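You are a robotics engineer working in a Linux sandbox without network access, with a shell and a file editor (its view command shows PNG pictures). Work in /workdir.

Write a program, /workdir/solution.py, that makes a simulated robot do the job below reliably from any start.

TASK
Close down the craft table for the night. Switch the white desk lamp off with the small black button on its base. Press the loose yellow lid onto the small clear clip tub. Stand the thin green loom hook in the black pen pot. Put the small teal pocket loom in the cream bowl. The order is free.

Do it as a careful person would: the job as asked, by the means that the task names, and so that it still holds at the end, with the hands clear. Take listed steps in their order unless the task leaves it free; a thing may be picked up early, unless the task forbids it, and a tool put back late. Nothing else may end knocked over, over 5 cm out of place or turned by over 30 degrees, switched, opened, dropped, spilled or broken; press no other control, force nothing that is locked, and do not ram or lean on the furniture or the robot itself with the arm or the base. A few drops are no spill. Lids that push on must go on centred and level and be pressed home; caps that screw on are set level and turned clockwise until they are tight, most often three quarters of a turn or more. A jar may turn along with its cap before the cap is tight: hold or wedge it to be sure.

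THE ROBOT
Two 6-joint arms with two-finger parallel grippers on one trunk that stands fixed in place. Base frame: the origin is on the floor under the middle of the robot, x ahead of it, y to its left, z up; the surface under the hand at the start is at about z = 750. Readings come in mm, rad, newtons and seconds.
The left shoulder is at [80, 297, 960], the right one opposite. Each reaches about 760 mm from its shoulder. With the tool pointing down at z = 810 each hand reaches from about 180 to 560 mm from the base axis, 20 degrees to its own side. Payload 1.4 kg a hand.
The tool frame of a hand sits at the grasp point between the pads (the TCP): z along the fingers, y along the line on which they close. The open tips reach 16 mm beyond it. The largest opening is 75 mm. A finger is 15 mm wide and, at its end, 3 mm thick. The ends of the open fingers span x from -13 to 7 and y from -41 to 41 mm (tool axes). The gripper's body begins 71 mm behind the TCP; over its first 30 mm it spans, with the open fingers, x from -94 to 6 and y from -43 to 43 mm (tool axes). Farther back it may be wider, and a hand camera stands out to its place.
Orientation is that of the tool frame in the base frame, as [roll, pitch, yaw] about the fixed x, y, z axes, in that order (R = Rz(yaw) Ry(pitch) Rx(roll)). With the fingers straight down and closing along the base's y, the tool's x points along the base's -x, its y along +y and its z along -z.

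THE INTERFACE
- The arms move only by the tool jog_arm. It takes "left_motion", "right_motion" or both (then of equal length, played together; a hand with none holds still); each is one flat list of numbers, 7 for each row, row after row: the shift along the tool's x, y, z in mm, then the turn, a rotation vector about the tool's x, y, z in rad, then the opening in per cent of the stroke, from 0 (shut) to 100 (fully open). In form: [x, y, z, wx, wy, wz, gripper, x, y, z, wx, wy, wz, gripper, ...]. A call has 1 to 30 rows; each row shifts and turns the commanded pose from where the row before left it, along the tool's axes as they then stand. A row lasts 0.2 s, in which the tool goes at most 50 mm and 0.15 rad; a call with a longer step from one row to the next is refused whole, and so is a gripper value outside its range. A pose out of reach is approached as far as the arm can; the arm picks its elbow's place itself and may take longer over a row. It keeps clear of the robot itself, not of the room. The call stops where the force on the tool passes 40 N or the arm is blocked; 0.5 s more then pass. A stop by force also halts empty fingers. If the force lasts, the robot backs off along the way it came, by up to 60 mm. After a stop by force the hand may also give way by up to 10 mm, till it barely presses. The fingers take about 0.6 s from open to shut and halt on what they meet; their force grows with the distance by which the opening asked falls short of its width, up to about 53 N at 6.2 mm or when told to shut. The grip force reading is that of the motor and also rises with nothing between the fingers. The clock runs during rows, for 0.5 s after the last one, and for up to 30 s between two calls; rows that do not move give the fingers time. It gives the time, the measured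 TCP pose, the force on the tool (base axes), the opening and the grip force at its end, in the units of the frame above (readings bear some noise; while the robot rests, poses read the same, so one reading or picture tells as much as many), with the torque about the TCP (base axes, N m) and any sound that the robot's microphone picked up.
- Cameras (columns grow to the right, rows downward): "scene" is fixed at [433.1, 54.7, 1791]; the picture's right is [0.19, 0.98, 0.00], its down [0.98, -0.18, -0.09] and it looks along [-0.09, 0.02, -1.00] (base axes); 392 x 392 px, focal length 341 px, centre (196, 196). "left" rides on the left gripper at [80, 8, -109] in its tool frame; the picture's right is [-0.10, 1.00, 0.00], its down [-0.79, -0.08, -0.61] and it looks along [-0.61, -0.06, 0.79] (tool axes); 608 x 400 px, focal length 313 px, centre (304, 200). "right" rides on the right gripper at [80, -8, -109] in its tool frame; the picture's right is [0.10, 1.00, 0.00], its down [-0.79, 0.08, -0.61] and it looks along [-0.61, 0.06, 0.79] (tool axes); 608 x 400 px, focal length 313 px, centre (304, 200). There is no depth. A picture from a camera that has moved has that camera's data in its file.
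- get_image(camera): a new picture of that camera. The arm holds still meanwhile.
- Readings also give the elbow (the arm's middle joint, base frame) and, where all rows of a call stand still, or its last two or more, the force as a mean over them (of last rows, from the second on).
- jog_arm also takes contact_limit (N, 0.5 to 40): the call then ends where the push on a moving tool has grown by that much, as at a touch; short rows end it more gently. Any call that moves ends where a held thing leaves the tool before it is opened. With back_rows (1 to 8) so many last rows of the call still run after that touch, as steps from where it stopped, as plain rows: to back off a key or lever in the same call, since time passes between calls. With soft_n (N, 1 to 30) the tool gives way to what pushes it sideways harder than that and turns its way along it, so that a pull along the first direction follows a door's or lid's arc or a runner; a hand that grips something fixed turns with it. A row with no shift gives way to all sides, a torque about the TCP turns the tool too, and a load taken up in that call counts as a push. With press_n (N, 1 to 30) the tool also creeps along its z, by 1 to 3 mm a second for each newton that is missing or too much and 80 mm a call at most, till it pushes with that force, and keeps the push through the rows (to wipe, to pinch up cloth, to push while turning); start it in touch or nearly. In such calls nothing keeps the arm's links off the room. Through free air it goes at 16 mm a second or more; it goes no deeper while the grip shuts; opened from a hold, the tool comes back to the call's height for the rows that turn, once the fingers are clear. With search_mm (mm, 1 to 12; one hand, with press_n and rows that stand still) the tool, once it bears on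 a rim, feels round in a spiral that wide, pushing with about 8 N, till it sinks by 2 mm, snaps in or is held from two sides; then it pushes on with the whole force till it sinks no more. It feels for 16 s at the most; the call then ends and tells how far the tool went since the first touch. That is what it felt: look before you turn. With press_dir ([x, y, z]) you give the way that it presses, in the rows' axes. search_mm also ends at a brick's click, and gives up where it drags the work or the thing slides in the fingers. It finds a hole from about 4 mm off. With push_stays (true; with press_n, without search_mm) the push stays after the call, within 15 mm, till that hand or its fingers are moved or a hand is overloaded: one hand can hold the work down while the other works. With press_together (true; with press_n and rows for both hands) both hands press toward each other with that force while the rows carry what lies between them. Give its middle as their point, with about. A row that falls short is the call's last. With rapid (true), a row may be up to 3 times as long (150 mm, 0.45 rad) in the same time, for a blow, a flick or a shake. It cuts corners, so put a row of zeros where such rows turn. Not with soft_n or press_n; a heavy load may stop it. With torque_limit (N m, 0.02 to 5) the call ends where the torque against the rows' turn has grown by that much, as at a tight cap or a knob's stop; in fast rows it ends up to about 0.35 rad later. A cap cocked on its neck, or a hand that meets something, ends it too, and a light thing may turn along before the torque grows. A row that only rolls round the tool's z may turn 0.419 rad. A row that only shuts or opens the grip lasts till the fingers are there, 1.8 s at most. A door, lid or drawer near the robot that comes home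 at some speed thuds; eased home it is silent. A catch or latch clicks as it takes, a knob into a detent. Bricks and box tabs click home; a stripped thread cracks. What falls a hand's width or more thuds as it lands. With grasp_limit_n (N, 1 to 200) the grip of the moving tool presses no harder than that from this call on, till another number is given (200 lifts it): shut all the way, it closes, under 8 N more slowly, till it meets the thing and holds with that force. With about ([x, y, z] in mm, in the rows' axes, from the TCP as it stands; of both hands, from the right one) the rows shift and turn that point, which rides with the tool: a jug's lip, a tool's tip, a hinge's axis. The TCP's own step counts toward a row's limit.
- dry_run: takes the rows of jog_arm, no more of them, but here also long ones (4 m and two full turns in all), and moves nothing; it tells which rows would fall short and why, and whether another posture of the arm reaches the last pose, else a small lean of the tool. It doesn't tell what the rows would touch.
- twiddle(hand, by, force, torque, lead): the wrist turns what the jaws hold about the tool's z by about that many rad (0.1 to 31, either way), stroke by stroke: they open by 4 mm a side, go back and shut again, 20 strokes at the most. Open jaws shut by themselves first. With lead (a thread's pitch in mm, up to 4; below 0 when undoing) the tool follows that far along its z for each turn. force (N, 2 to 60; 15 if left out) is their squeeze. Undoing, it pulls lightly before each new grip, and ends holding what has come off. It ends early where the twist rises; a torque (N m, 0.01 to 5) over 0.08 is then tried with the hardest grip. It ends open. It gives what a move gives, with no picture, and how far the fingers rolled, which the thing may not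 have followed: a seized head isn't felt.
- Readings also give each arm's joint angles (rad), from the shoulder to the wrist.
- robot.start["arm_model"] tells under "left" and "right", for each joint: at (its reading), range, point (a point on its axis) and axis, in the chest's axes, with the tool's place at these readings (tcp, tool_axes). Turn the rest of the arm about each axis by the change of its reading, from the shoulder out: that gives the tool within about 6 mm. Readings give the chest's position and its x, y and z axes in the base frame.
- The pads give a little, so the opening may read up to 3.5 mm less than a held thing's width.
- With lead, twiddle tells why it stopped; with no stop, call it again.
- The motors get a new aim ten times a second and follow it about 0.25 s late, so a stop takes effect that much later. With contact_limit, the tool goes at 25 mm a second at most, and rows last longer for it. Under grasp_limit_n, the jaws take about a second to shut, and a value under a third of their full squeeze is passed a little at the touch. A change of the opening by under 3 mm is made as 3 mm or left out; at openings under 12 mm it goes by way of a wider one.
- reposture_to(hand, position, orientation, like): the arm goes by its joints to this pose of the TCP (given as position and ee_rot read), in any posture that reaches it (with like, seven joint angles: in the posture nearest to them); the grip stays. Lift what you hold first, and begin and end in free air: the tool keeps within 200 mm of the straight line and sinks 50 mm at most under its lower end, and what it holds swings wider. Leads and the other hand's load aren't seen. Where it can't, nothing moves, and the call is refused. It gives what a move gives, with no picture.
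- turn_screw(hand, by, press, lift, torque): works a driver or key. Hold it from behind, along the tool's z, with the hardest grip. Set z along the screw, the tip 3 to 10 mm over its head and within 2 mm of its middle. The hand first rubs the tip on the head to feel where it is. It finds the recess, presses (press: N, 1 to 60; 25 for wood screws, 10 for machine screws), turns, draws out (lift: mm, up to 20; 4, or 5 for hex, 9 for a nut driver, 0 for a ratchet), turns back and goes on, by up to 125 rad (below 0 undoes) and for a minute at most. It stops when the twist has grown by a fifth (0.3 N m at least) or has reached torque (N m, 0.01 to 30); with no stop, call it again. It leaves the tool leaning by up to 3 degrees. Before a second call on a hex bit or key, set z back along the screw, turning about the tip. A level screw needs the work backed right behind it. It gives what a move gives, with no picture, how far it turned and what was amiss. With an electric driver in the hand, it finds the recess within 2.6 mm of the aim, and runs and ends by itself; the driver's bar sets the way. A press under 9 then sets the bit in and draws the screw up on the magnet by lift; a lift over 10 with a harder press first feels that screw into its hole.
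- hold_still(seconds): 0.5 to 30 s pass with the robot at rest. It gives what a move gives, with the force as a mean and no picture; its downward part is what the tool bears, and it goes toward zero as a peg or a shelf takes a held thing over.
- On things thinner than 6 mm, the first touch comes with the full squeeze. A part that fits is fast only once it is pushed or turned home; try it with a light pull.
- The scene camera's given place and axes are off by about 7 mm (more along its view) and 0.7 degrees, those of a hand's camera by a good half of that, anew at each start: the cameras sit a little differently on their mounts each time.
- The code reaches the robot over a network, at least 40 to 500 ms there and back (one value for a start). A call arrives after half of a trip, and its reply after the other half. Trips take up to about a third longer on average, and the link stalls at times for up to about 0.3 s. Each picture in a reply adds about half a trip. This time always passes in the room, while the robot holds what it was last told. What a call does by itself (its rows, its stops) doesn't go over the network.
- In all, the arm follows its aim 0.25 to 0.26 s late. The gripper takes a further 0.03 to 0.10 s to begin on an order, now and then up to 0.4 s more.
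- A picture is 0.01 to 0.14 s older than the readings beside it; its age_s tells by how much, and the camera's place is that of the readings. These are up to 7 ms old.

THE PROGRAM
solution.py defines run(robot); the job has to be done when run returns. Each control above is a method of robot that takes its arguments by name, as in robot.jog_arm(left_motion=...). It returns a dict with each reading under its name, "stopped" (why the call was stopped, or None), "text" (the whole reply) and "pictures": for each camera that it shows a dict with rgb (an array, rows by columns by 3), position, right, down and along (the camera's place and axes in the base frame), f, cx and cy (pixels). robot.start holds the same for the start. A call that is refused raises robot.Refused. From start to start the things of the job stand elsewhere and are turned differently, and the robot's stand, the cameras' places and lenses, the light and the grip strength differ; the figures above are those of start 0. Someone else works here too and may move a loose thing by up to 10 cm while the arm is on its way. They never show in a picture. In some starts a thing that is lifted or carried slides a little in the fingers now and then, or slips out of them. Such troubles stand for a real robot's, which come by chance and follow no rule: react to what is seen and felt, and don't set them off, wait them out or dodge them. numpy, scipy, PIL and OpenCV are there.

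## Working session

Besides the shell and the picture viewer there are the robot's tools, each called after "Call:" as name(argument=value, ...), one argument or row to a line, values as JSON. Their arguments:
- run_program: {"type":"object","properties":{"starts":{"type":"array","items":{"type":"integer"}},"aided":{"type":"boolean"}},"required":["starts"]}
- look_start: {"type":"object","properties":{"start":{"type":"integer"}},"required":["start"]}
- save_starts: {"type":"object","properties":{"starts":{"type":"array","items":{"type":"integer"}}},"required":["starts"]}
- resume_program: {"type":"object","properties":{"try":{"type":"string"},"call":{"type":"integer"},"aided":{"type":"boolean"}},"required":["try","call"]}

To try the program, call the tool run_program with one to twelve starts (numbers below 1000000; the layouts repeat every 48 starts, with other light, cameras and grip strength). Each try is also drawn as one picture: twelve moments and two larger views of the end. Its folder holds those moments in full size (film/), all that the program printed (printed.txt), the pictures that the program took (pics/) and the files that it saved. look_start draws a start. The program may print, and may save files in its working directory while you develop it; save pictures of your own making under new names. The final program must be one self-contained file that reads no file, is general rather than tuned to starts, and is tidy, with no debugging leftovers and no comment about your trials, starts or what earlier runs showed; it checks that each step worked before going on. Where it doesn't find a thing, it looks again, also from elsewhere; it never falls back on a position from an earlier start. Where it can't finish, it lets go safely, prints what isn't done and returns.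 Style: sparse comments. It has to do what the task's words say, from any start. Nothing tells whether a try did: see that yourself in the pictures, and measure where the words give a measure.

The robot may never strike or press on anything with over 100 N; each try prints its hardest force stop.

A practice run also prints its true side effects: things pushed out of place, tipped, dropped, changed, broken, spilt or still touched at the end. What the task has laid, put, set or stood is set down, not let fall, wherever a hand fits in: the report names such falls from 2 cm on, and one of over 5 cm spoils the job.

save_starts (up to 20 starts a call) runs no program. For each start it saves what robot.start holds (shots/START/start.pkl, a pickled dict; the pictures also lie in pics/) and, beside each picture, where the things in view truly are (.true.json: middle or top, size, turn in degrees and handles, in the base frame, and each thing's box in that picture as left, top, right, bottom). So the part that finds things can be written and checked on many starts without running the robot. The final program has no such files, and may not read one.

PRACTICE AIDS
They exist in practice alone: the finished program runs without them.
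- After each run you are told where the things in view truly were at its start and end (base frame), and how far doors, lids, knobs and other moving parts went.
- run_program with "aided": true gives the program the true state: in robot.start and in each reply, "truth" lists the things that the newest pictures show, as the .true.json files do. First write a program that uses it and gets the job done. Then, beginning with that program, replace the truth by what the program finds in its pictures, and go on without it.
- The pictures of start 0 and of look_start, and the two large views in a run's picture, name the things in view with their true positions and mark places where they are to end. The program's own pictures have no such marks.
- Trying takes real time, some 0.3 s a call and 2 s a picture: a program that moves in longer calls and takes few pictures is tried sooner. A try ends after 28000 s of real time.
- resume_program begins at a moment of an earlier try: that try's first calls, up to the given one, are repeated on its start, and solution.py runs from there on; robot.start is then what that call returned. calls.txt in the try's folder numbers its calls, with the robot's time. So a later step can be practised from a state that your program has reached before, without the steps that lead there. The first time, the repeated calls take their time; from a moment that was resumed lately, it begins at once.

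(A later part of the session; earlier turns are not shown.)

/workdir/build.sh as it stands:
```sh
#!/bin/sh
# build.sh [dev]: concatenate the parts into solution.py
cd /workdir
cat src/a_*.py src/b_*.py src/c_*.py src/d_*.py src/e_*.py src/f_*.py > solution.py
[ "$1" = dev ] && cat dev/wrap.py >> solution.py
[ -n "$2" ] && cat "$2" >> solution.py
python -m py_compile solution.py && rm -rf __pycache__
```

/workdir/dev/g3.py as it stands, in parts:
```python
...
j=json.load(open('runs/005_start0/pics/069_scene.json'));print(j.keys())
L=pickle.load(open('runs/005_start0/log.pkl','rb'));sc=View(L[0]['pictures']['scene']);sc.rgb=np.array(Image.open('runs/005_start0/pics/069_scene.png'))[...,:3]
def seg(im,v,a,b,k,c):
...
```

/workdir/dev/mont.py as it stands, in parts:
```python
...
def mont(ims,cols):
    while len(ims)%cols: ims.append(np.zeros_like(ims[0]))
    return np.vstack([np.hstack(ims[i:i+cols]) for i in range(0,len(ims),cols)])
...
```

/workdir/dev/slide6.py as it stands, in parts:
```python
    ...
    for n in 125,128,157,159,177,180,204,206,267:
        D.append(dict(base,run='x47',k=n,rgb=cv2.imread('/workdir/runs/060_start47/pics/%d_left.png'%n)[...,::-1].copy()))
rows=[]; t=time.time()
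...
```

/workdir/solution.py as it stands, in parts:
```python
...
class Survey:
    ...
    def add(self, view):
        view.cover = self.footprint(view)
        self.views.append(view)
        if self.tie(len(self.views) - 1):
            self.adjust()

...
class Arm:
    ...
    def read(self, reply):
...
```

```bash
cd /workdir && export OPENBLAS_NUM_THREADS=1 && ./build.sh && awk 'length>120{print FILENAME": "FNR}' solution.py; wc -l solution.py; md5sum solution.py; diff dev/clean_060.py solution.py; python - <<'E'
import ast,re,collections
s=open('/workdir/solution.py').read(); t=ast.parse(s)
names=set()
for n in ast.walk(t):
    if isinstance(n,(ast.FunctionDef,ast.ClassDef)): names.add(n.name)
    if isinstance(n,ast.Name) and isinstance(n.ctx,ast.Store): names.add(n.id)
    if isinstance(n,ast.Attribute) and isinstance(n.ctx,ast.Store): names.add(n.attr)
    if isinstance(n,ast.alias): names.add(n.asname or n.name)
print([n for n in names if len(re.findall(r'\b%s\b'%re.escape(n),s))<2])
print([l for l in s.split('\n') if re.search(r'open\(|pickle|truth|imwrite|print\(',l)])
E
ls runs | sed 's/.*_start//' | sort -n | uniq | tr '\n' ' '
```

```text
1844 solution.py
608503e973bdaf248483dfab5b8d56e6  solution.py
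69a70,73
> def grid(*ranges):
>     return np.array(list(itertools.product(*ranges))).T
> 
> 
788a793
> TINTS = {"lid": [0.5, 0.5, -1], "loom": [-1, 0.5, 0.5]}
893a899,922
> def find_slide(view, kind, p, rot, closing):
>     """Shift and twist, in its own axes, that lay a pinched thing's outline on the edge of its colour; or None."""
>     def seen(points, x):
>         return view.project(p + (points @ exp_rot(-x[..., 3:] * closing) + x[..., None, :3] @ ways) @ rot.T)
> 
>     colour, best = blur(view.rgb @ TINTS[kind], 0.6), np.zeros(4)
>     ways, spread = np.array([np.cross(closing, UP), UP, closing]), [8, 8, 8, 0.2 if kind == "lid" else 0.04]
>     for step, count, play in (1.3, 7, [0]), (0.6, 2, [-0.5, 0, 0.5]), (0.3, 2, [-0.5, 0, 0.5]):
>         hull = cv2.convexHull(seen(SHAPES[kind], best).astype(np.float32), returnPoints=False)[:, 0]
>         corners = SHAPES[kind][np.r_[hull, hull[0]]]
>         sides = np.diff(seen(corners, best), axis=0)
>         way = np.r_[0, np.cumsum(norm(sides))]
>         marks = np.linspace(0, way[-1], 100, endpoint=False)
>         points = np.stack([np.interp(marks, way, column) for column in corners.T], axis=1)
>         outward = unit(sides[np.searchsorted(way, marks, "right") - 1] @ [[0, -1], [1, 0]])
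>         span, reach = np.arange(-count, count + 1), max(1.8 * step, 1.5)
>         x = best + step * grid(span, span, play, 0.03 * span).T
>         inside, outside = sample(colour, seen(points, x) + np.multiply.outer([[0.4 - reach], [0.4 + reach]], outward))
>         contrast = np.maximum(inside - outside, 0) / (np.abs(inside) + np.abs(outside) + 120)
>         choice = (contrast.mean(axis=1) - 0.004 * norm(x / spread) ** 2).argmax()
>         best, share = x[choice], (contrast[choice] > 0.05).mean()
>     return np.array([best[:3] @ ways, best[3] * closing]) if share > (0.8 if kind == "lid" else 0.55) else None
> 
> 
1099,1102d1127
< def grid(*ranges):
<     return np.array(list(itertools.product(*ranges))).T
< 
< 
1112c1137
<         self.as_picked = self.p, self.rot
---
>         self.as_picked, self.first_sight = (self.p, self.rot), None
1521a1547,1548
>         if kind != "hook":
>             hold.first_sight = self.sight_hold(arm, hold, self.picture(arm))
1551a1579,1586
>     def sight_hold(self, arm, hold, view):
>         """Shift and twist by which the lid or the loom seems to be off the pose in which it was picked up."""
>         p, rot = hold.as_picked
>         slide = find_slide(view, hold.kind, arm.point(-p @ rot), arm.pose()[1] @ rot.T, rot[:, 1])
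>         if slide is None:
>             raise Trouble(f"the {hold.kind} sits badly in the fingers")
>         return slide
> 
1554,1556d1588
<         def shape(x):
<             return arm.point((SHAPES[hold.kind] @ exp_rot(x[3:]).T + x[:3] - p) @ rot)
< 
1558,1569c1590,1593
<         (p, rot), before = hold.as_picked, hold.p
<         closing, expected = np.abs(rot[:, 1]), view.project(arm.point((SHAPES[hold.kind] - hold.p) @ hold.rot))
<         for patch in coloured(view, hold.kind):
<             apart = np.abs(beyond(rim_points(view, patch), expected))
<             if len(apart) > 20 and np.percentile(apart, 60) < (4 if hold.kind == "lid" else 7):
<                 return 0.0
<             fit = fit_outline(view, patch, shape, np.zeros(6), np.r_[8 - 7 * closing, 0.01 + 0.15 * closing])
<             if fit:
<                 hold.slide(fit[0][:3], fit[0][3:])
<                 arm.load = hold.load()
<                 return norm(hold.p - before)
<         raise Trouble(f"the {hold.kind} sits badly in the fingers")
---
>         before, slide = hold.p, self.sight_hold(arm, hold, view) - hold.first_sight
>         hold.slide(*slide * (norm(slide) > [2.4, 3.5 * DEG]).any())
>         arm.load = hold.load()
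>         return norm(hold.p - before)
['run']
['    def footprint(self, view):', '        view.cover = self.footprint(view)', '            view.cover = self.footprint(view)', '        print(f"Setback: {trouble}.")', '    print("Not done: " + "; ".join(steps) if steps else "All done.")']
0 1 2 3 4 5 6 7 8 9 10 11 12 13 14 15 16 17 18 19 20 21 22 23 24 25 26 27 28 29 30 31 32 33 34 35 36 37 38 39 40 41 42 43 44 45 46 47 48 49 50 51 52 53 55 56 57 60 64 67 75 78 79 81 83 95 96 97 98 99 100 101 102 103 104 105 106 107 108 109 110 111 112 113 114 115 116 117 118 119 120 121 122 123 124 125 126 127 128 129 130 131 163 169 171 174 175 211 219 259 307 355 
```

Call:
run_program(
  starts=[132,133,134,135,136,137,138,139,140,141,142,143],
  aided=false,
)

```text
start 132: the program ran to its end; ended at 394 s after 207 calls; force stops 0; side effects: none; picture: runs/067_start132/film.png
truly, at the start (base frame, mm): desk lamp switch middle [720.0, 183.0, 772.0], slid to -0.0 (shut 0.0, open 2.0); clip tub middle [423.0, 235.0, 765.0], turned 55.0 degrees; spare loom hook middle [355.0, 117.0, 753.0], turned 76.0 degrees; pen pot top [227.0, 7.0, 754.0], turned 157.0 degrees; pocket loom middle [439.0, 139.0, 761.0], turned 4.0 degrees; sorting bowl top [398.0, -16.0, 757.0], turned 7.0 degrees; pencil middle [252.0, 26.0, 839.0], turned -141.0 degrees; pencil middle [201.0, -12.0, 839.0], turned 38.0 degrees; pen middle [229.0, -21.0, 825.0], turned 93.0 degrees; marker pen middle [241.0, -2.0, 821.0], turned -97.0 degrees; pen middle [223.0, 35.0, 825.0], turned -83.0 degrees; pen middle [202.0, 19.0, 825.0], turned -21.0 degrees; pen pot middle [227.0, 7.0, 799.0], turned 157.0 degrees; sorting bowl middle [398.0, -16.0, 769.0], turned 7.0 degrees; lid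 middle [540.0, 250.0, 755.0], turned -90.0 degrees
truly, at the end (base frame, mm): desk lamp switch middle [720.0, 183.0, 772.0], slid to -0.0 (shut 0.0, open 2.0); spare loom hook middle [224.0, 3.0, 806.0], turned 123.0 degrees; pen pot top [227.0, 7.0, 754.0], turned 157.0 degrees; pocket loom middle [398.0, -17.0, 776.0], turned -30.0 degrees; sorting bowl top [398.0, -16.0, 757.0], turned 7.0 degrees; lid middle [423.0, 235.0, 778.0], turned -116.0 degrees; kitchen scale middle [300.0, -550.0, 759.0], turned -90.0 degrees; kitchen scale tare button middle [214.0, -605.0, 769.0], slid to -0.0 (shut 0.0, open 2.0); loose blue loom band middle [465.0, -500.0, 751.0]; loose blue loom band middle [467.0, -519.0, 752.0]; loom hook middle [538.0, -342.0, 753.0], turned 48.0 degrees; pen middle [223.0, 35.0, 825.0], turned -83.0 degrees; pencil middle [252.0, 26.0, 839.0], turned -141.0 degrees; pen middle [229.0, -21.0, 825.0], turned 92.0 degrees; pencil middle [201.0, -12.0, 839.0], turned 37.0 degrees; pen middle [202.0, 19.0, 825.0], turned -21.0 degrees
truly, parts that move: desk lamp switch slides from 0 (shut) to 2 (open) mm: -0 at the start, -0 to 0.5 on the way, -0 at the end; kitchen scale tare button slides from 0 (shut) to 2 (open) mm: -0 at the start, -0 to -0 on the way, -0 at the end
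All done.

start 133: the program ran to its end; ended at 415 s after 219 calls; force stops 0; side effects: none; picture: runs/067_start133/film.png
truly, at the start (base frame, mm): desk lamp switch middle [720.0, 133.0, 772.0], slid to -0.0 (shut 0.0, open 2.0); clip tub middle [308.0, 202.0, 765.0], turned -102.0 degrees; spare loom hook middle [378.0, 133.0, 753.0], turned 171.0 degrees; pen pot top [239.0, -29.0, 754.0], turned 164.0 degrees; pocket loom middle [366.0, 33.0, 761.0], turned 158.0 degrees; sorting bowl top [411.0, -133.0, 757.0], turned -43.0 degrees; pencil middle [262.0, -7.0, 839.0], turned -134.0 degrees; pencil middle [216.0, -51.0, 839.0], turned 45.0 degrees; pen middle [245.0, -57.0, 825.0], turned 100.0 degrees; pen middle [231.0, -1.0, 825.0], turned -76.0 degrees; marker pen middle [254.0, -36.0, 821.0], turned -90.0 degrees; pen middle [212.0, -20.0, 825.0], turned -14.0 degrees; pen pot middle [239.0, -29.0, 799.0], turned 164.0 degrees; C-clip middle [311.0, 215.0, 755.0], turned 139.0 degrees; C-clip middle [321.0, 206.0, 755.0], turned -36.0 degrees; C-clip middle [298.0, 211.0, 755.0], turned -6.0 degrees
truly, at the end (base frame, mm): spare loom hook middle [236.0, -40.0, 807.0], turned 152.0 degrees; pen pot top [239.0, -29.0, 754.0], turned 164.0 degrees; pocket loom middle [416.0, -138.0, 775.0], turned 136.0 degrees; sorting bowl top [413.0, -135.0, 757.0], turned -44.0 degrees; lid middle [309.0, 201.0, 778.0], turned -123.0 degrees; kitchen scale middle [300.0, -600.0, 759.0], turned -90.0 degrees; pencil middle [216.0, -51.0, 839.0], turned 45.0 degrees; pen middle [245.0, -57.0, 825.0], turned 100.0 degrees; sorting bowl middle [413.0, -135.0, 769.0], turned -44.0 degrees; kitchen scale tare button middle [214.0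, -655.0, 769.0], slid to -0.0 (shut 0.0, open 2.0); marker pen middle [255.0, -35.0, 822.0], turned -114.0 degrees; loom hook middle [538.0, -392.0, 753.0], turned 48.0 degrees; pen middle [212.0, -20.0, 825.0], turned -14.0 degrees; pencil middle [262.0, -7.0, 839.0], turned -134.0 degrees; pen pot middle [239.0, -29.0, 799.0], turned 164.0 degrees; pen middle [231.0, -1.0, 825.0], turned -76.0 degrees
truly, parts that move: desk lamp switch slides from 0 (shut) to 2 (open) mm: -0 at the start, -0 to 1.3 on the way, -0 at the end; kitchen scale tare button slides from 0 (shut) to 2 (open) mm: -0 at the start, -0 to -0 on the way, -0 at the end
Setback: the loom is not in the fingers as it should be.
All done.

start 134: the program ran to its end; ended at 397 s after 199 calls; force stops 0; side effects: none; picture: runs/067_start134/film.png
truly, at the start (base frame, mm): desk lamp switch middle [770.0, 133.0, 772.0], slid to -0.0 (shut 0.0, open 2.0); clip tub middle [397.0, 326.0, 765.0], turned -131.0 degrees; spare loom hook middle [386.0, 163.0, 753.0], turned -97.0 degrees; pen pot top [300.0, 124.0, 754.0], turned -71.0 degrees; pocket loom middle [528.0, 121.0, 761.0], turned 160.0 degrees; sorting bowl top [365.0, -95.0, 757.0], turned 49.0 degrees; pencil middle [269.0, 130.0, 839.0], turned -9.0 degrees; pen middle [319.0, 145.0, 825.0], turned -135.0 degrees; pencil middle [331.0, 118.0, 839.0], turned 170.0 degrees; marker pen middle [297.0, 140.0, 821.0], turned 36.0 degrees; pen middle [282.0, 102.0, 825.0], turned 49.0 degrees; pen middle [308.0, 97.0, 825.0], turned 111.0 degrees; sorting bowl middle [365.0, -95.0, 769.0], turned 49.0 degrees; pen pot middle [300.0, 124.0, 799.0], turned -71.0 degrees; C-clip middle [384.0, 329.0, 755.0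], turned 58.0 degrees; lid middle [590.0, 200.0, 755.0], turned -90.0 degrees
truly, at the end (base frame, mm): desk lamp switch middle [770.0, 133.0, 772.0], slid to -0.0 (shut 0.0, open 2.0); clip tub middle [397.0, 326.0, 765.0], turned -131.0 degrees; spare loom hook middle [299.0, 102.0, 815.0], turned 89.0 degrees; pen pot top [300.0, 124.0, 754.0], turned -71.0 degrees; pocket loom middle [366.0, -96.0, 776.0], turned 90.0 degrees; sorting bowl top [365.0, -95.0, 757.0], turned 49.0 degrees; lid middle [397.0, 326.0, 778.0], turned -101.0 degrees; pencil middle [269.0, 130.0, 839.0], turned -9.0 degrees; pen middle [319.0, 145.0, 825.0], turned -135.0 degrees; marker pen middle [297.0, 140.0, 821.0], turned 36.0 degrees; pencil middle [331.0, 118.0, 839.0], turned 170.0 degrees; pen middle [282.0, 102.0, 825.0], turned 49.0 degrees; pen pot middle [300.0, 124.0, 799.0], turned -71.0 degrees; pen middle [309.0, 97.0, 825.0], turned 117.0 degrees; kitchen scale middle [350.0, -600.0, 759.0], turned -90.0 degrees; kitchen scale tare button middle [264.0, -655.0, 769.0], slid to -0.0 (shut 0.0, open 2.0)
truly, parts that move: desk lamp switch slides from 0 (shut) to 2 (open) mm: -0 at the start, -0 to 1.1 on the way, -0 at the end; band drawer slides from 0 (shut) to 280 (open) mm: 0 at the start, 0 to 0 on the way, 0 at the end; kitchen scale tare button slides from 0 (shut) to 2 (open) mm: -0 at the start, -0 to -0 on the way, -0 at the end
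All done.

start 135: the program ran to its end; ended at 305 s after 167 calls; force stops 0; side effects: none; picture: runs/067_start135/film.png
truly, at the start (base frame, mm): desk lamp switch middle [720.0, 83.0, 772.0], slid to -0.0 (shut 0.0, open 2.0); clip tub middle [399.0, 288.0, 765.0], turned -19.0 degrees; spare loom hook middle [257.0, 119.0, 753.0], turned -143.0 degrees; pen pot top [234.0, -78.0, 754.0], turned -47.0 degrees; pocket loom middle [353.0, -1.0, 761.0], turned 68.0 degrees; sorting bowl top [407.0, -219.0, 757.0], turned -104.0 degrees; pencil middle [265.0, -71.0, 839.0], turned -166.0 degrees; pen middle [252.0, -99.0, 825.0], turned 135.0 degrees; pen middle [243.0, -51.0, 825.0], turned -111.0 degrees; pen middle [227.0, -106.0, 825.0], turned 73.0 degrees; marker pen middle [224.0, -64.0, 821.0], turned 59.0 degrees; pen pot middle [234.0, -78.0, 799.0], turned -47.0 degrees; sorting bowl middle [407.0, -219.0, 769.0], turned -104.0 degrees; lid middle [540.0, 150.0, 755.0], turned -90.0 degrees
truly, at the end (base frame, mm): desk lamp switch middle [720.0, 83.0, 772.0], slid to -0.0 (shut 0.0, open 2.0); spare loom hook middle [241.0, -100.0, 815.0], turned 111.0 degrees; pocket loom middle [408.0, -218.0, 776.0], turned 16.0 degrees; sorting bowl top [407.0, -219.0, 757.0], turned -104.0 degrees; lid middle [398.0, 288.0, 778.0], turned -95.0 degrees; pen middle [227.0, -106.0, 825.0], turned 73.0 degrees; sorting bowl middle [407.0, -219.0, 769.0], turned -104.0 degrees; pen middle [254.0, -99.0, 825.0], turned 144.0 degrees; pencil middle [203.0, -85.0, 839.0], turned 15.0 degrees; pencil middle [265.0, -71.0, 839.0], turned -166.0 degrees; marker pen middle [224.0, -64.0, 821.0], turned 59.0 degrees; pen pot middle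 [234.0, -78.0, 799.0], turned -47.0 degrees; pen middle [243.0, -51.0, 825.0], turned -111.0 degrees; kitchen scale middle [300.0, -650.0, 759.0], turned -90.0 degrees; loom hook middle [538.0, -442.0, 753.0], turned 48.0 degrees
truly, parts that move: desk lamp switch slides from 0 (shut) to 2 (open) mm: -0 at the start, -0 to 0.7 on the way, -0 at the end; kitchen scale tare button slides from 0 (shut) to 2 (open) mm: -0 at the start, -0 to -0 on the way, -0 at the end
All done.

start 136: the program ran to its end; ended at 397 s after 201 calls; force stops 0; side effects: none; picture: runs/067_start136/film.png
truly, at the start (base frame, mm): desk lamp switch middle [670.0, 83.0, 772.0], slid to -0.0 (shut 0.0, open 2.0); clip tub middle [390.0, 186.0, 765.0], turned 128.0 degrees; spare loom hook middle [218.0, 255.0, 753.0], turned 143.0 degrees; pocket loom middle [414.0, -41.0, 761.0], turned -179.0 degrees; sorting bowl top [302.0, -225.0, 757.0], turned 37.0 degrees; pencil middle [297.0, -3.0, 839.0], turned 93.0 degrees; pen middle [271.0, 15.0, 825.0], turned 34.0 degrees; pen middle [320.0, 15.0, 825.0], turned 148.0 degrees; pen middle [269.0, 41.0, 825.0], turned -28.0 degrees; pencil middle [293.0, 61.0, 839.0], turned -85.0 degrees; marker pen middle [310.0, 36.0, 821.0], turned -41.0 degrees; pen pot middle [295.0, 29.0, 799.0], turned -148.0 degrees; sorting bowl middle [302.0, -225.0, 769.0], turned 37.0 degrees; lid middle [490.0, 150.0, 755.0], turned -90.0 degrees; desk lamp middle [664.0, 169.0, 978.0], turned -143.0 degrees
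truly, at the end (base frame, mm): desk lamp switch middle [670.0, 83.0, 772.0], slid to -0.0 (shut 0.0, open 2.0); spare loom hook middle [303.0, 23.0, 816.0], turned 169.0 degrees; pen pot top [295.0, 29.0, 754.0], turned -148.0 degrees; pocket loom middle [301.0, -225.0, 776.0], turned -179.0 degrees; sorting bowl top [302.0, -225.0, 757.0], turned 37.0 degrees; sorting bowl middle [302.0, -225.0, 769.0], turned 37.0 degrees; lid middle [391.0, 185.0, 778.0], turned -100.0 degrees; loom hook middle [488.0, -442.0, 753.0], turned 48.0 degrees; pencil middle [293.0, 61.0, 839.0], turned -85.0 degrees; pen middle [269.0, 41.0, 825.0], turned -28.0 degrees; kitchen scale middle [250.0, -650.0, 759.0], turned -90.0 degrees; marker pen middle [310.0, 36.0, 821.0], turned -50.0 degrees; loose blue loom band middle [394.0, -621.0, 751.0]; pencil middle [297.0, -3.0, 839.0], turned 93.0 degrees; pen middle [271.0, 15.0, 825.0], turned 34.0 degrees; loose blue loom band middle [417.0, -619.0, 752.0]
truly, parts that move: desk lamp switch slides from 0 (shut) to 2 (open) mm: -0 at the start, -0 to 1.1 on the way, -0 at the end
All done.

start 137: the program ran to its end; ended at 491 s after 235 calls; force stops 0; side effects: none; picture: runs/067_start137/film.png
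truly, at the start (base frame, mm): clip tub middle [678.0, -73.0, 765.0], turned 52.0 degrees; spare loom hook middle [623.0, 11.0, 753.0], turned 51.0 degrees; pen pot top [329.0, -28.0, 754.0], turned -51.0 degrees; pocket loom middle [450.0, -102.0, 761.0], turned 25.0 degrees; sorting bowl top [235.0, -162.0, 757.0], turned 170.0 degrees; pencil middle [297.0, -33.0, 839.0], turned 12.0 degrees; pen middle [339.0, -1.0, 825.0], turned -115.0 degrees; pencil middle [360.0, -22.0, 839.0], turned -170.0 degrees; marker pen middle [320.0, -13.0, 821.0], turned 56.0 degrees; pen middle [320.0, -55.0, 825.0], turned 69.0 degrees; pen middle [346.0, -50.0, 825.0], turned 131.0 degrees; pen pot middle [329.0, -28.0, 799.0], turned -51.0 degrees; loom hook middle [245.0, -587.0, 753.0], turned 3.0 degrees; sorting bowl middle [235.0, -162.0, 769.0], turned 170.0 degrees; blue band on the pegs middle [357.0, -627.0, 767.0]; unfinished fishtail bracelet middle [327.0, -640.0, 754.0]
truly, at the end (base frame, mm): desk lamp switch middle [745.0, -344.0, 772.0], slid to -0.0 (shut 0.0, open 2.0); clip tub middle [679.0, -73.0, 765.0], turned 52.0 degrees; spare loom hook middle [333.0, -26.0, 806.0], turned -88.0 degrees; pen pot top [329.0, -28.0, 754.0], turned -51.0 degrees; pocket loom middle [235.0, -159.0, 776.0], turned 106.0 degrees; sorting bowl top [235.0, -161.0, 757.0], turned 170.0 degrees; sorting bowl middle [235.0, -161.0, 769.0], turned 170.0 degrees; loom hook middle [245.0, -587.0, 753.0], turned 3.0 degrees; pen middle [320.0, -55.0, 825.0], turned 69.0 degrees; pencil middle [297.0, -33.0, 839.0], turned 12.0 degrees; pen middle [346.0, -50.0, 825.0], turned 131.0 degrees; peg loom middle [444.0, -561.0, 761.0], turned 36.0 degrees; blue band on the pegs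 middle [357.0, -627.0, 767.0]; pink band woven into the fishtail middle [356.0, -627.0, 761.0]; unfinished fishtail bracelet middle [327.0, -640.0, 754.0]; pencil middle [360.0, -22.0, 839.0], turned -170.0 degrees
truly, parts that move: desk lamp switch slides from 0 (shut) to 2 (open) mm: -0 at the start, -0 to 0.4 on the way, -0 at the end; band drawer slides from 0 (shut) to 280 (open) mm: 0 at the start, 0 to 0 on the way, 0 at the end
Setback: the loom is not in the fingers as it should be.
All done.

start 138: the program ran to its end; ended at 397 s after 217 calls; force stops 0; side effects: none; picture: runs/067_start138/film.png
truly, at the start (base frame, mm): desk lamp switch middle [770.0, 84.0, 772.0], slid to -0.0 (shut 0.0, open 2.0); clip tub middle [357.0, 224.0, 765.0], turned 165.0 degrees; spare loom hook middle [256.0, 79.0, 753.0], turned -7.0 degrees; pen pot top [382.0, 22.0, 754.0], turned 98.0 degrees; pocket loom middle [503.0, -54.0, 761.0], turned -72.0 degrees; sorting bowl top [284.0, -120.0, 757.0], turned -47.0 degrees; pencil middle [352.0, 34.0, 839.0], turned -21.0 degrees; pen middle [359.0, 5.0, 825.0], turned 34.0 degrees; pen middle [379.0, 50.0, 825.0], turned -80.0 degrees; pencil middle [412.0, 10.0, 839.0], turned 160.0 degrees; sorting bowl middle [284.0, -120.0, 769.0], turned -47.0 degrees; marker pen middle [382.0, 5.0, 821.0], turned -156.0 degrees; pen middle [404.0, 41.0, 825.0], turned -142.0 degrees; C-clip middle [347.0, 215.0, 755.0], turned -21.0 degrees; pen pot middle [382.0, 22.0, 799.0], turned 98.0 degrees; C-clip middle [354.0, 237.0, 755.0], turned -6.0 degrees
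truly, at the end (base frame, mm): desk lamp switch middle [770.0, 84.0, 772.0], slid to -0.0 (shut 0.0, open 2.0); spare loom hook middle [386.0, 42.0, 814.0], turned -97.0 degrees; pen pot top [382.0, 22.0, 754.0], turned 98.0 degrees; pocket loom middle [284.0, -121.0, 776.0], turned -59.0 degrees; sorting bowl top [284.0, -121.0, 757.0], turned -46.0 degrees; lid middle [360.0, 227.0, 778.0], turned -85.0 degrees; sorting bowl middle [284.0, -121.0, 769.0], turned -46.0 degrees; pen middle [379.0, 50.0, 825.0], turned -79.0 degrees; pencil middle [352.0, 34.0, 839.0], turned -21.0 degrees; kitchen scale middle [350.0, -650.0, 759.0], turned -90.0 degrees; pen middle [404.0, 41.0, 825.0], turned -142.0 degrees; loom hook middle [588.0, -442.0, 753.0], turned 48.0 degrees; pen middle [359.0, 5.0, 825.0], turned 34.0 degrees; kitchen scale tare button middle [264.0, -705.0, 769.0], slid to -0.0 (shut 0.0, open 2.0); pencil middle [412.0, 10.0, 839.0], turned 160.0 degrees; pen pot middle [382.0, 22.0, 799.0], turned 98.0 degrees
truly, parts that move: desk lamp switch slides from 0 (shut) to 2 (open) mm: -0 at the start, -0 to 1.3 on the way, -0 at the end; band drawer slides from 0 (shut) to 280 (open) mm: 0 at the start, 0 to 0 on the way, 0 at the end; kitchen scale tare button slides from 0 (shut) to 2 (open) mm: -0 at the start, -0 to -0 on the way, -0 at the end
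All done.

start 139: the program ran to its end; ended at 393 s after 194 calls; force stops 0; side effects: none; picture: runs/067_start139/film.png
truly, at the start (base frame, mm): desk lamp switch middle [770.0, 183.0, 772.0], slid to -0.0 (shut 0.0, open 2.0); clip tub middle [488.0, 292.0, 765.0], turned 107.0 degrees; spare loom hook middle [267.0, 182.0, 753.0], turned 34.0 degrees; pen pot top [263.0, 13.0, 754.0], turned 37.0 degrees; pocket loom middle [493.0, 185.0, 761.0], turned -76.0 degrees; sorting bowl top [437.0, 68.0, 757.0], turned 97.0 degrees; pencil middle [267.0, -19.0, 839.0], turned 99.0 degrees; pen middle [290.0, 3.0, 825.0], turned 157.0 degrees; pencil middle [259.0, 45.0, 839.0], turned -82.0 degrees; pen middle [286.0, 29.0, 825.0], turned -141.0 degrees; pen middle [237.0, 25.0, 825.0], turned -27.0 degrees; marker pen middle [248.0, 5.0, 821.0], turned 143.0 degrees; pen pot middle [263.0, 13.0, 799.0], turned 37.0 degrees; sorting bowl middle [437.0, 68.0, 769.0], turned 97.0 degrees; lid middle [590.0, 250.0, 755.0], turned -90.0 degrees
truly, at the end (base frame, mm): desk lamp switch middle [770.0, 183.0, 772.0], slid to -0.0 (shut 0.0, open 2.0); clip tub middle [489.0, 291.0, 765.0], turned 107.0 degrees; spare loom hook middle [284.0, 17.0, 814.0], turned -176.0 degrees; pocket loom middle [437.0, 67.0, 776.0], turned -14.0 degrees; sorting bowl top [437.0, 68.0, 757.0], turned 97.0 degrees; kitchen scale middle [350.0, -550.0, 759.0], turned -90.0 degrees; lid middle [489.0, 291.0, 778.0], turned -106.0 degrees; kitchen scale tare button middle [264.0, -605.0, 769.0], slid to -0.0 (shut 0.0, open 2.0); pencil middle [259.0, 45.0, 839.0], turned -82.0 degrees; pencil middle [267.0, -19.0, 839.0], turned 99.0 degrees; loose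 blue loom band middle [494.0, -521.0, 751.0]; pen middle [286.0, 29.0, 825.0], turned -141.0 degrees; pen middle [237.0, 25.0, 825.0], turned -27.0 degrees; pen middle [290.0, 3.0, 825.0], turned 157.0 degrees; marker pen middle [248.0, 5.0, 821.0], turned 143.0 degrees; loom hook middle [588.0, -342.0, 753.0], turned 48.0 degrees
truly, parts that move: desk lamp switch slides from 0 (shut) to 2 (open) mm: -0 at the start, -0 to 1 on the way, -0 at the end; band drawer slides from 0 (shut) to 280 (open) mm: 0 at the start, 0 to 0 on the way, 0 at the end; kitchen scale tare button slides from 0 (shut) to 2 (open) mm: -0 at the start, -0 to -0 on the way, -0 at the end
All done.

start 140: the program ran to its end; ended at 536 s after 253 calls; force stops 0; side effects: none; picture: runs/067_start140/film.png
truly, at the start (base frame, mm): desk lamp switch middle [720.0, 133.0, 772.0], slid to -0.0 (shut 0.0, open 2.0); clip tub middle [447.0, 315.0, 765.0], turned 176.0 degrees; spare loom hook middle [336.0, 254.0, 753.0], turned 167.0 degrees; pen pot top [366.0, 115.0, 754.0], turned 106.0 degrees; pocket loom middle [485.0, 129.0, 761.0], turned 172.0 degrees; sorting bowl top [246.0, -119.0, 757.0], turned 132.0 degrees; pencil middle [335.0, 122.0, 839.0], turned -13.0 degrees; pen middle [359.0, 142.0, 825.0], turned -72.0 degrees; pen middle [385.0, 137.0, 825.0], turned -134.0 degrees; pen middle [346.0, 95.0, 825.0], turned 42.0 degrees; pencil middle [397.0, 108.0, 839.0], turned 169.0 degrees; marker pen middle [369.0, 98.0, 821.0], turned -147.0 degrees; sorting bowl middle [246.0, -119.0, 769.0], turned 132.0 degrees; pen pot middle [366.0, 115.0, 799.0], turned 106.0 degrees; lid middle [540.0, 200.0, 755.0], turned -90.0 degrees
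truly, at the end (base frame, mm): desk lamp switch middle [720.0, 133.0, 772.0], slid to -0.0 (shut 0.0, open 2.0); clip tub middle [443.0, 314.0, 765.0], turned 176.0 degrees; spare loom hook middle [372.0, 136.0, 814.0], turned -101.0 degrees; pen pot top [366.0, 115.0, 754.0], turned 106.0 degrees; pocket loom middle [247.0, -119.0, 776.0], turned 105.0 degrees; sorting bowl top [246.0, -119.0, 757.0], turned 132.0 degrees; lid middle [443.0, 314.0, 778.0], turned -84.0 degrees; pen middle [358.0, 142.0, 825.0], turned -63.0 degrees; pencil middle [335.0, 122.0, 839.0], turned -13.0 degrees; pen middle [385.0, 137.0, 825.0], turned -134.0 degrees; sorting bowl middle [246.0, -119.0, 769.0], turned 132.0 degrees; pen middle [346.0, 95.0, 825.0], turned 42.0 degrees; pencil middle [397.0, 108.0, 839.0], turned 169.0 degrees; kitchen scale middle [300.0, -600.0, 759.0], turned -90.0 degrees; marker pen middle [369.0, 98.0, 821.0], turned -147.0 degrees; pen pot middle [366.0, 115.0, 799.0], turned 106.0 degrees
truly, parts that move: desk lamp switch slides from 0 (shut) to 2 (open) mm: -0 at the start, -0 to 1 on the way, -0 at the end
Setback: the loom is not in the fingers as it should be.
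All done.

start 141: the program ran to its end; ended at 359 s after 194 calls; force stops 0; side effects: none; picture: runs/067_start141/film.png
truly, at the start (base frame, mm): desk lamp switch middle [720.0, 83.0, 772.0], slid to -0.0 (shut 0.0, open 2.0); clip tub middle [384.0, 288.0, 765.0], turned -112.0 degrees; spare loom hook middle [247.0, 169.0, 753.0], turned -144.0 degrees; pen pot top [224.0, -1.0, 754.0], turned 168.0 degrees; pocket loom middle [413.0, 31.0, 761.0], turned -18.0 degrees; sorting bowl top [409.0, -155.0, 757.0], turned -54.0 degrees; C-clip middle [379.0, 275.0, 755.0], turned -163.0 degrees; C-clip middle [371.0, 286.0, 755.0], turned 77.0 degrees; C-clip middle [392.0, 277.0, 755.0], turned 62.0 degrees; pencil middle [245.0, 23.0, 839.0], turned -129.0 degrees; C-clip middle [376.0, 299.0, 755.0], turned -17.0 degrees; C-clip middle [398.0, 290.0, 755.0], turned -46.0 degrees; C-clip middle [389.0, 300.0, 755.0], turned 129.0 degrees; pen middle [214.0, 26.0, 825.0], turned -72.0 degrees; marker pen middle [240.0, -6.0, 821.0], turned -85.0 degrees; pen middle [197.0, 6.0, 825.0], turned -10.0 degrees
truly, at the end (base frame, mm): clip tub middle [381.0, 287.0, 765.0], turned -114.0 degrees; spare loom hook middle [220.0, 1.0, 817.0], turned 158.0 degrees; pen pot top [224.0, -1.0, 754.0], turned 168.0 degrees; pocket loom middle [409.0, -155.0, 776.0], turned 0.0 degrees; sorting bowl top [409.0, -155.0, 757.0], turned -54.0 degrees; lid middle [381.0, 287.0, 778.0], turned -80.0 degrees; sorting bowl middle [409.0, -155.0, 769.0], turned -54.0 degrees; pencil middle [203.0, -25.0, 839.0], turned 49.0 degrees; pencil middle [245.0, 23.0, 839.0], turned -129.0 degrees; pen middle [232.0, -28.0, 825.0], turned 104.0 degrees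; kitchen scale middle [300.0, -650.0, 759.0], turned -90.0 degrees; loom hook middle [538.0, -442.0, 753.0], turned 48.0 degrees; pen middle [214.0, 26.0, 825.0], turned -72.0 degrees; marker pen middle [240.0, -7.0, 821.0], turned -88.0 degrees; pen middle [197.0, 6.0, 825.0], turned -10.0 degrees; pen pot middle [224.0, -1.0, 799.0], turned 168.0 degrees
truly, parts that move: desk lamp switch slides from 0 (shut) to 2 (open) mm: -0 at the start, -0 to 1.5 on the way, -0 at the end
All done.

start 142: the program ran to its end; ended at 427 s after 177 calls; force stops 0; side effects: none; picture: runs/067_start142/film.png
truly, at the start (base frame, mm): desk lamp switch middle [770.0, 183.0, 772.0], slid to -0.0 (shut 0.0, open 2.0); clip tub middle [493.0, 350.0, 765.0], turned 13.0 degrees; spare loom hook middle [428.0, 309.0, 753.0], turned -86.0 degrees; pen pot top [248.0, 57.0, 754.0], turned 29.0 degrees; pocket loom middle [489.0, 209.0, 761.0], turned 167.0 degrees; sorting bowl top [358.0, -147.0, 757.0], turned 77.0 degrees; pencil middle [248.0, 25.0, 839.0], turned 91.0 degrees; pen middle [273.0, 43.0, 825.0], turned 149.0 degrees; pencil middle [248.0, 89.0, 839.0], turned -90.0 degrees; pen middle [273.0, 70.0, 825.0], turned -149.0 degrees; marker pen middle [232.0, 51.0, 821.0], turned 136.0 degrees; pen middle [224.0, 72.0, 825.0], turned -35.0 degrees; pen pot middle [248.0, 57.0, 799.0], turned 29.0 degrees; sorting bowl middle [358.0, -147.0, 769.0], turned 77.0 degrees; lid middle [590.0, 250.0, 755.0], turned -90.0 degrees; band drawer middle [392.0, 80.0, 651.0], slid to 0.0 (shut 0.0, open 280.0)
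truly, at the end (base frame, mm): spare loom hook middle [270.0, 57.0, 815.0], turned 174.0 degrees; pen pot top [248.0, 57.0, 754.0], turned 29.0 degrees; pocket loom middle [359.0, -148.0, 776.0], turned 120.0 degrees; sorting bowl top [358.0, -147.0, 757.0], turned 77.0 degrees; pencil middle [248.0, 89.0, 839.0], turned -90.0 degrees; kitchen scale middle [350.0, -550.0, 759.0], turned -90.0 degrees; lid middle [493.0, 350.0, 778.0], turned -74.0 degrees; sorting bowl middle [358.0, -147.0, 769.0], turned 77.0 degrees; kitchen scale tare button middle [264.0, -605.0, 769.0], slid to -0.0 (shut 0.0, open 2.0); pen middle [273.0, 70.0, 825.0], turned -147.0 degrees; pen middle [224.0, 72.0, 825.0], turned -35.0 degrees; marker pen middle [232.0, 51.0, 821.0], turned 136.0 degrees; pen middle [273.0, 43.0, 825.0], turned 149.0 degrees; pen pot middle [248.0, 57.0, 799.0], turned 29.0 degrees; pencil middle [248.0, 25.0, 839.0], turned 91.0 degrees; loom hook middle [588.0, -342.0, 753.0], turned 48.0 degrees
truly, parts that move: desk lamp switch slides from 0 (shut) to 2 (open) mm: -0 at the start, -0 to 1 on the way, -0 at the end; band drawer slides from 0 (shut) to 280 (open) mm: 0 at the start, 0 to 0 on the way, 0 at the end; kitchen scale tare button slides from 0 (shut) to 2 (open) mm: -0 at the start, -0 to -0 on the way, -0 at the end
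All done.

start 143: the program ran to its end; ended at 429 s after 235 calls; force stops 0; side effects: none; picture: runs/067_start143/film.png
truly, at the start (base frame, mm): clip tub middle [663.0, 188.0, 765.0], turned -132.0 degrees; spare loom hook middle [566.0, 194.0, 753.0], turned 67.0 degrees; pen pot top [442.0, 28.0, 754.0], turned 61.0 degrees; pocket loom middle [500.0, -104.0, 761.0], turned 12.0 degrees; sorting bowl top [262.0, -168.0, 757.0], turned -29.0 degrees; loom hook middle [245.0, -445.0, 753.0], turned 3.0 degrees; blue band on the pegs middle [357.0, -485.0, 767.0]; unfinished fishtail bracelet middle [327.0, -498.0, 754.0]; pink band woven into the fishtail middle [356.0, -486.0, 761.0]; pencil middle [425.0, 55.0, 839.0], turned -58.0 degrees; pen middle [414.0, 28.0, 825.0], turned -3.0 degrees; marker pen middle [432.0, 14.0, 821.0], turned 168.0 degrees; pen middle [456.0, 52.0, 825.0], turned -117.0 degrees; pencil middle [459.0, 1.0, 839.0], turned 123.0 degrees; pen middle [471.0, 29.0, 825.0], turned -179.0 degrees; peg loom middle [444.0, -419.0, 761.0], turned 36.0 degrees
truly, at the end (base frame, mm): spare loom hook middle [458.0, 42.0, 815.0], turned -144.0 degrees; pen pot top [442.0, 28.0, 754.0], turned 61.0 degrees; pocket loom middle [261.0, -169.0, 776.0], turned 46.0 degrees; sorting bowl top [262.0, -168.0, 757.0], turned -29.0 degrees; loom hook middle [245.0, -445.0, 753.0], turned 3.0 degrees; unfinished fishtail bracelet middle [327.0, -498.0, 754.0]; sorting bowl middle [262.0, -168.0, 769.0], turned -29.0 degrees; peg loom middle [444.0, -419.0, 761.0], turned 36.0 degrees; loose pink loom band middle [163.0, -554.0, 751.0]; loose pink loom band middle [149.0, -555.0, 752.0]; loose pink loom band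 middle [151.0, -570.0, 751.0]; blue and white loom bracelet middle [454.0, -527.0, 757.0]; flame loom bracelet middle [491.0, -468.0, 756.0]; pastel loom bracelet middle [431.0, -573.0, 760.0]; harlequin loom bracelet middle [474.0, -536.0, 762.0]; rainbow loom bracelet middle [495.0, -495.0, 753.0]
truly, parts that move: desk lamp switch slides from 0 (shut) to 2 (open) mm: -0 at the start, -0 to 0.6 on the way, -0 at the end; band drawer slides from 0 (shut) to 280 (open) mm: 0 at the start, 0 to 0 on the way, 0 at the end
All done.
```

```bash
cd /workdir && export OPENBLAS_NUM_THREADS=1 && cp solution.py dev/clean_067.py && cat dev/ends.py && python dev/ends.py 067 && ls runs/067_start133 && head -5 runs/067_start133/calls.txt | cut -c1-300
```

```text
import sys,glob,cv2,numpy as np
sys.path.insert(0,'/workdir/dev');from mont import mont
ims=[]
for pre in sys.argv[1:]:
    for d in sorted(glob.glob('/workdir/runs/'+pre+'*')):
        f=sorted(glob.glob(d+'/film/*.png')); a,b=[cv2.resize(cv2.imread(x),(230,230),interpolation=cv2.INTER_AREA) for x in (f[0],f[11])]
        im=np.hstack([a,b]); cv2.putText(im,d.split('start')[1],(3,16),0,.6,(0,0,255),2); ims.append(im)
cv2.imwrite('/workdir/dev/m.png',mont(ims,4))
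calls.txt
film
film.png
pics
printed.txt
solution.py
1 2.5 s jog_arm
2 4.2 s jog_arm
3 5.8 s jog_arm
4 6.0 s get_image
5 8.7 s jog_arm
```

View /workdir/dev/m.png

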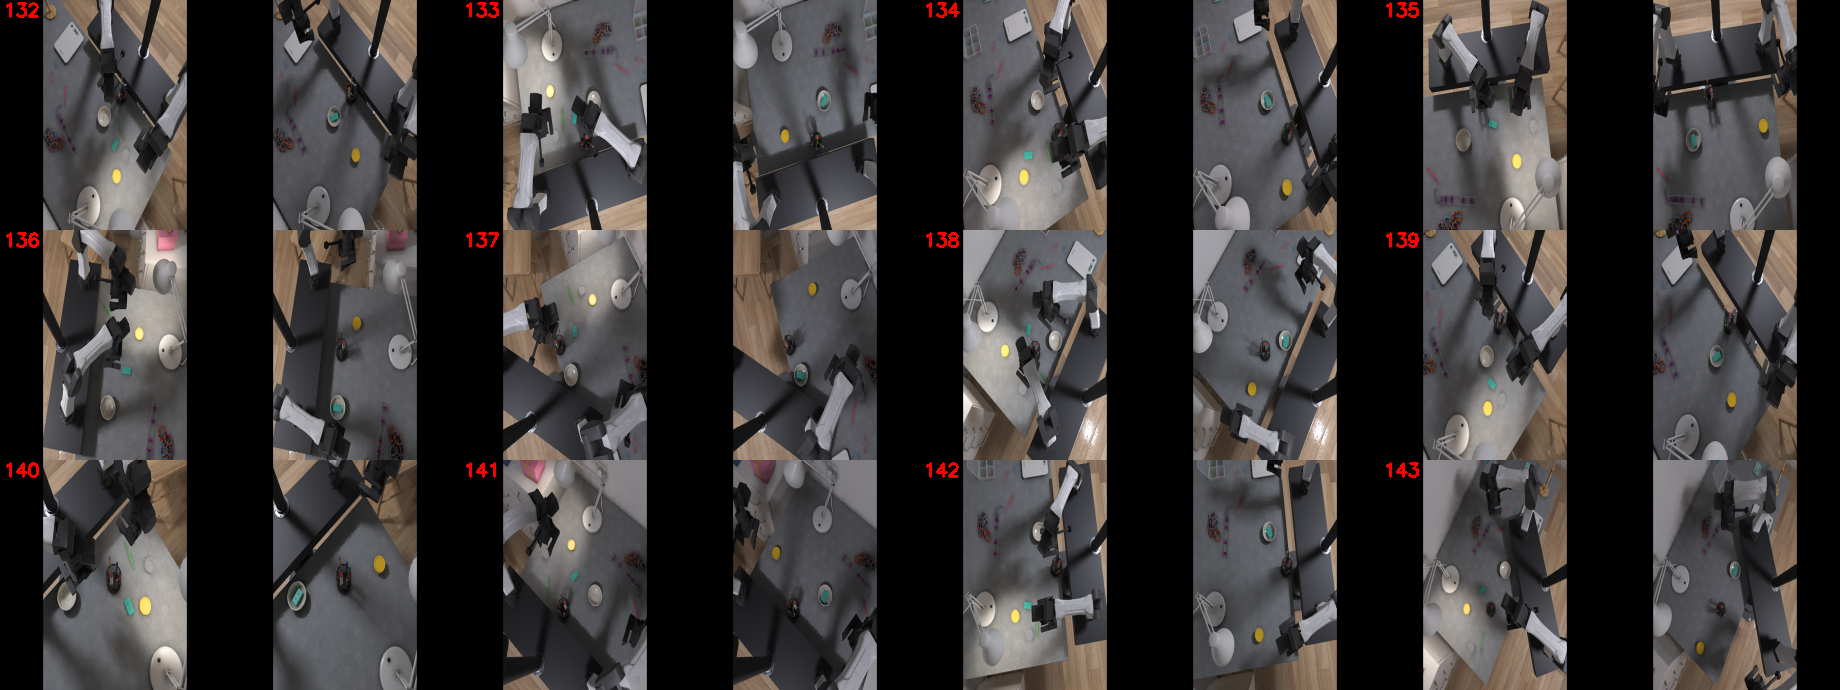

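```bash
cd /workdir && export OPENBLAS_NUM_THREADS=1 && cat > dev/tail.py <<'E'
import sys,glob,cv2
sys.path.insert(0,'/workdir/dev');from mont import mont
ims=[]
for spec in sys.argv[1:]:
    run,a,b=spec.split(':')
    fs=[f for f in sorted(glob.glob('/workdir/runs/%s/pics/*.png'%run)) if int(a)<=int(f.split('/')[-1][:3])<=int(b) and 'scene' not in f]
    for f in fs:
        im=cv2.resize(cv2.imread(f),(304,200),interpolation=cv2.INTER_AREA); cv2.putText(im,run[-3:]+':'+f.split('/')[-1][:5],(3,16),0,.55,(0,0,255),2); ims.append(im)
cv2.imwrite('/workdir/dev/m.png',mont(ims,6)); print(len(ims))
E
for r in 133 137 140; do ls runs/067_start$r/pics | grep png | tr '\n' ' ' | sed 's/_left.png/l/g;s/_right.png/r/g;s/_scene.png/s/g'; echo; done; python dev/tail.py 067_start133:95:175 067_start137:115:175 067_start140:95:175
```

```text
000l 000r 000s 005l 007l 010l 012l 015l 017l 020l 024r 026r 029r 031r 034r 036r 039r 042s 046l 050l 078s 081l 084l 086l 094l 098l 100l 122l 125r 128r 133r 145r 147r 150r 155l 161l 166l 187l 190l 192l 194l 198l 220l 224l 236r 254l 
000l 000r 000s 003l 006l 009l 011l 014l 016l 019l 023r 026r 028r 031r 033r 036r 038r 042l 045l 047l 051s 054r 057r 073s 076r 079r 081r 089r 093r 095r 129r 133r 136r 140r 151r 153r 157r 159r 161r 164r 166r 168r 170r 174r 180r 184r 199r 201r 204r 207r 212r 237r 242r 256l 270r 
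000l 000r 000s 005l 007l 010l 012l 015l 018l 020l 024r 027r 029r 032r 034r 037r 039r 042s 046l 050l 072s 075l 080l 083l 092l 098l 100l 127l 131r 136l 140l 151r 153r 159l 164r 171r 186r 192l 200l 205l 220l 222l 225l 227l 230l 258l 264r 276l 291r 
42
```

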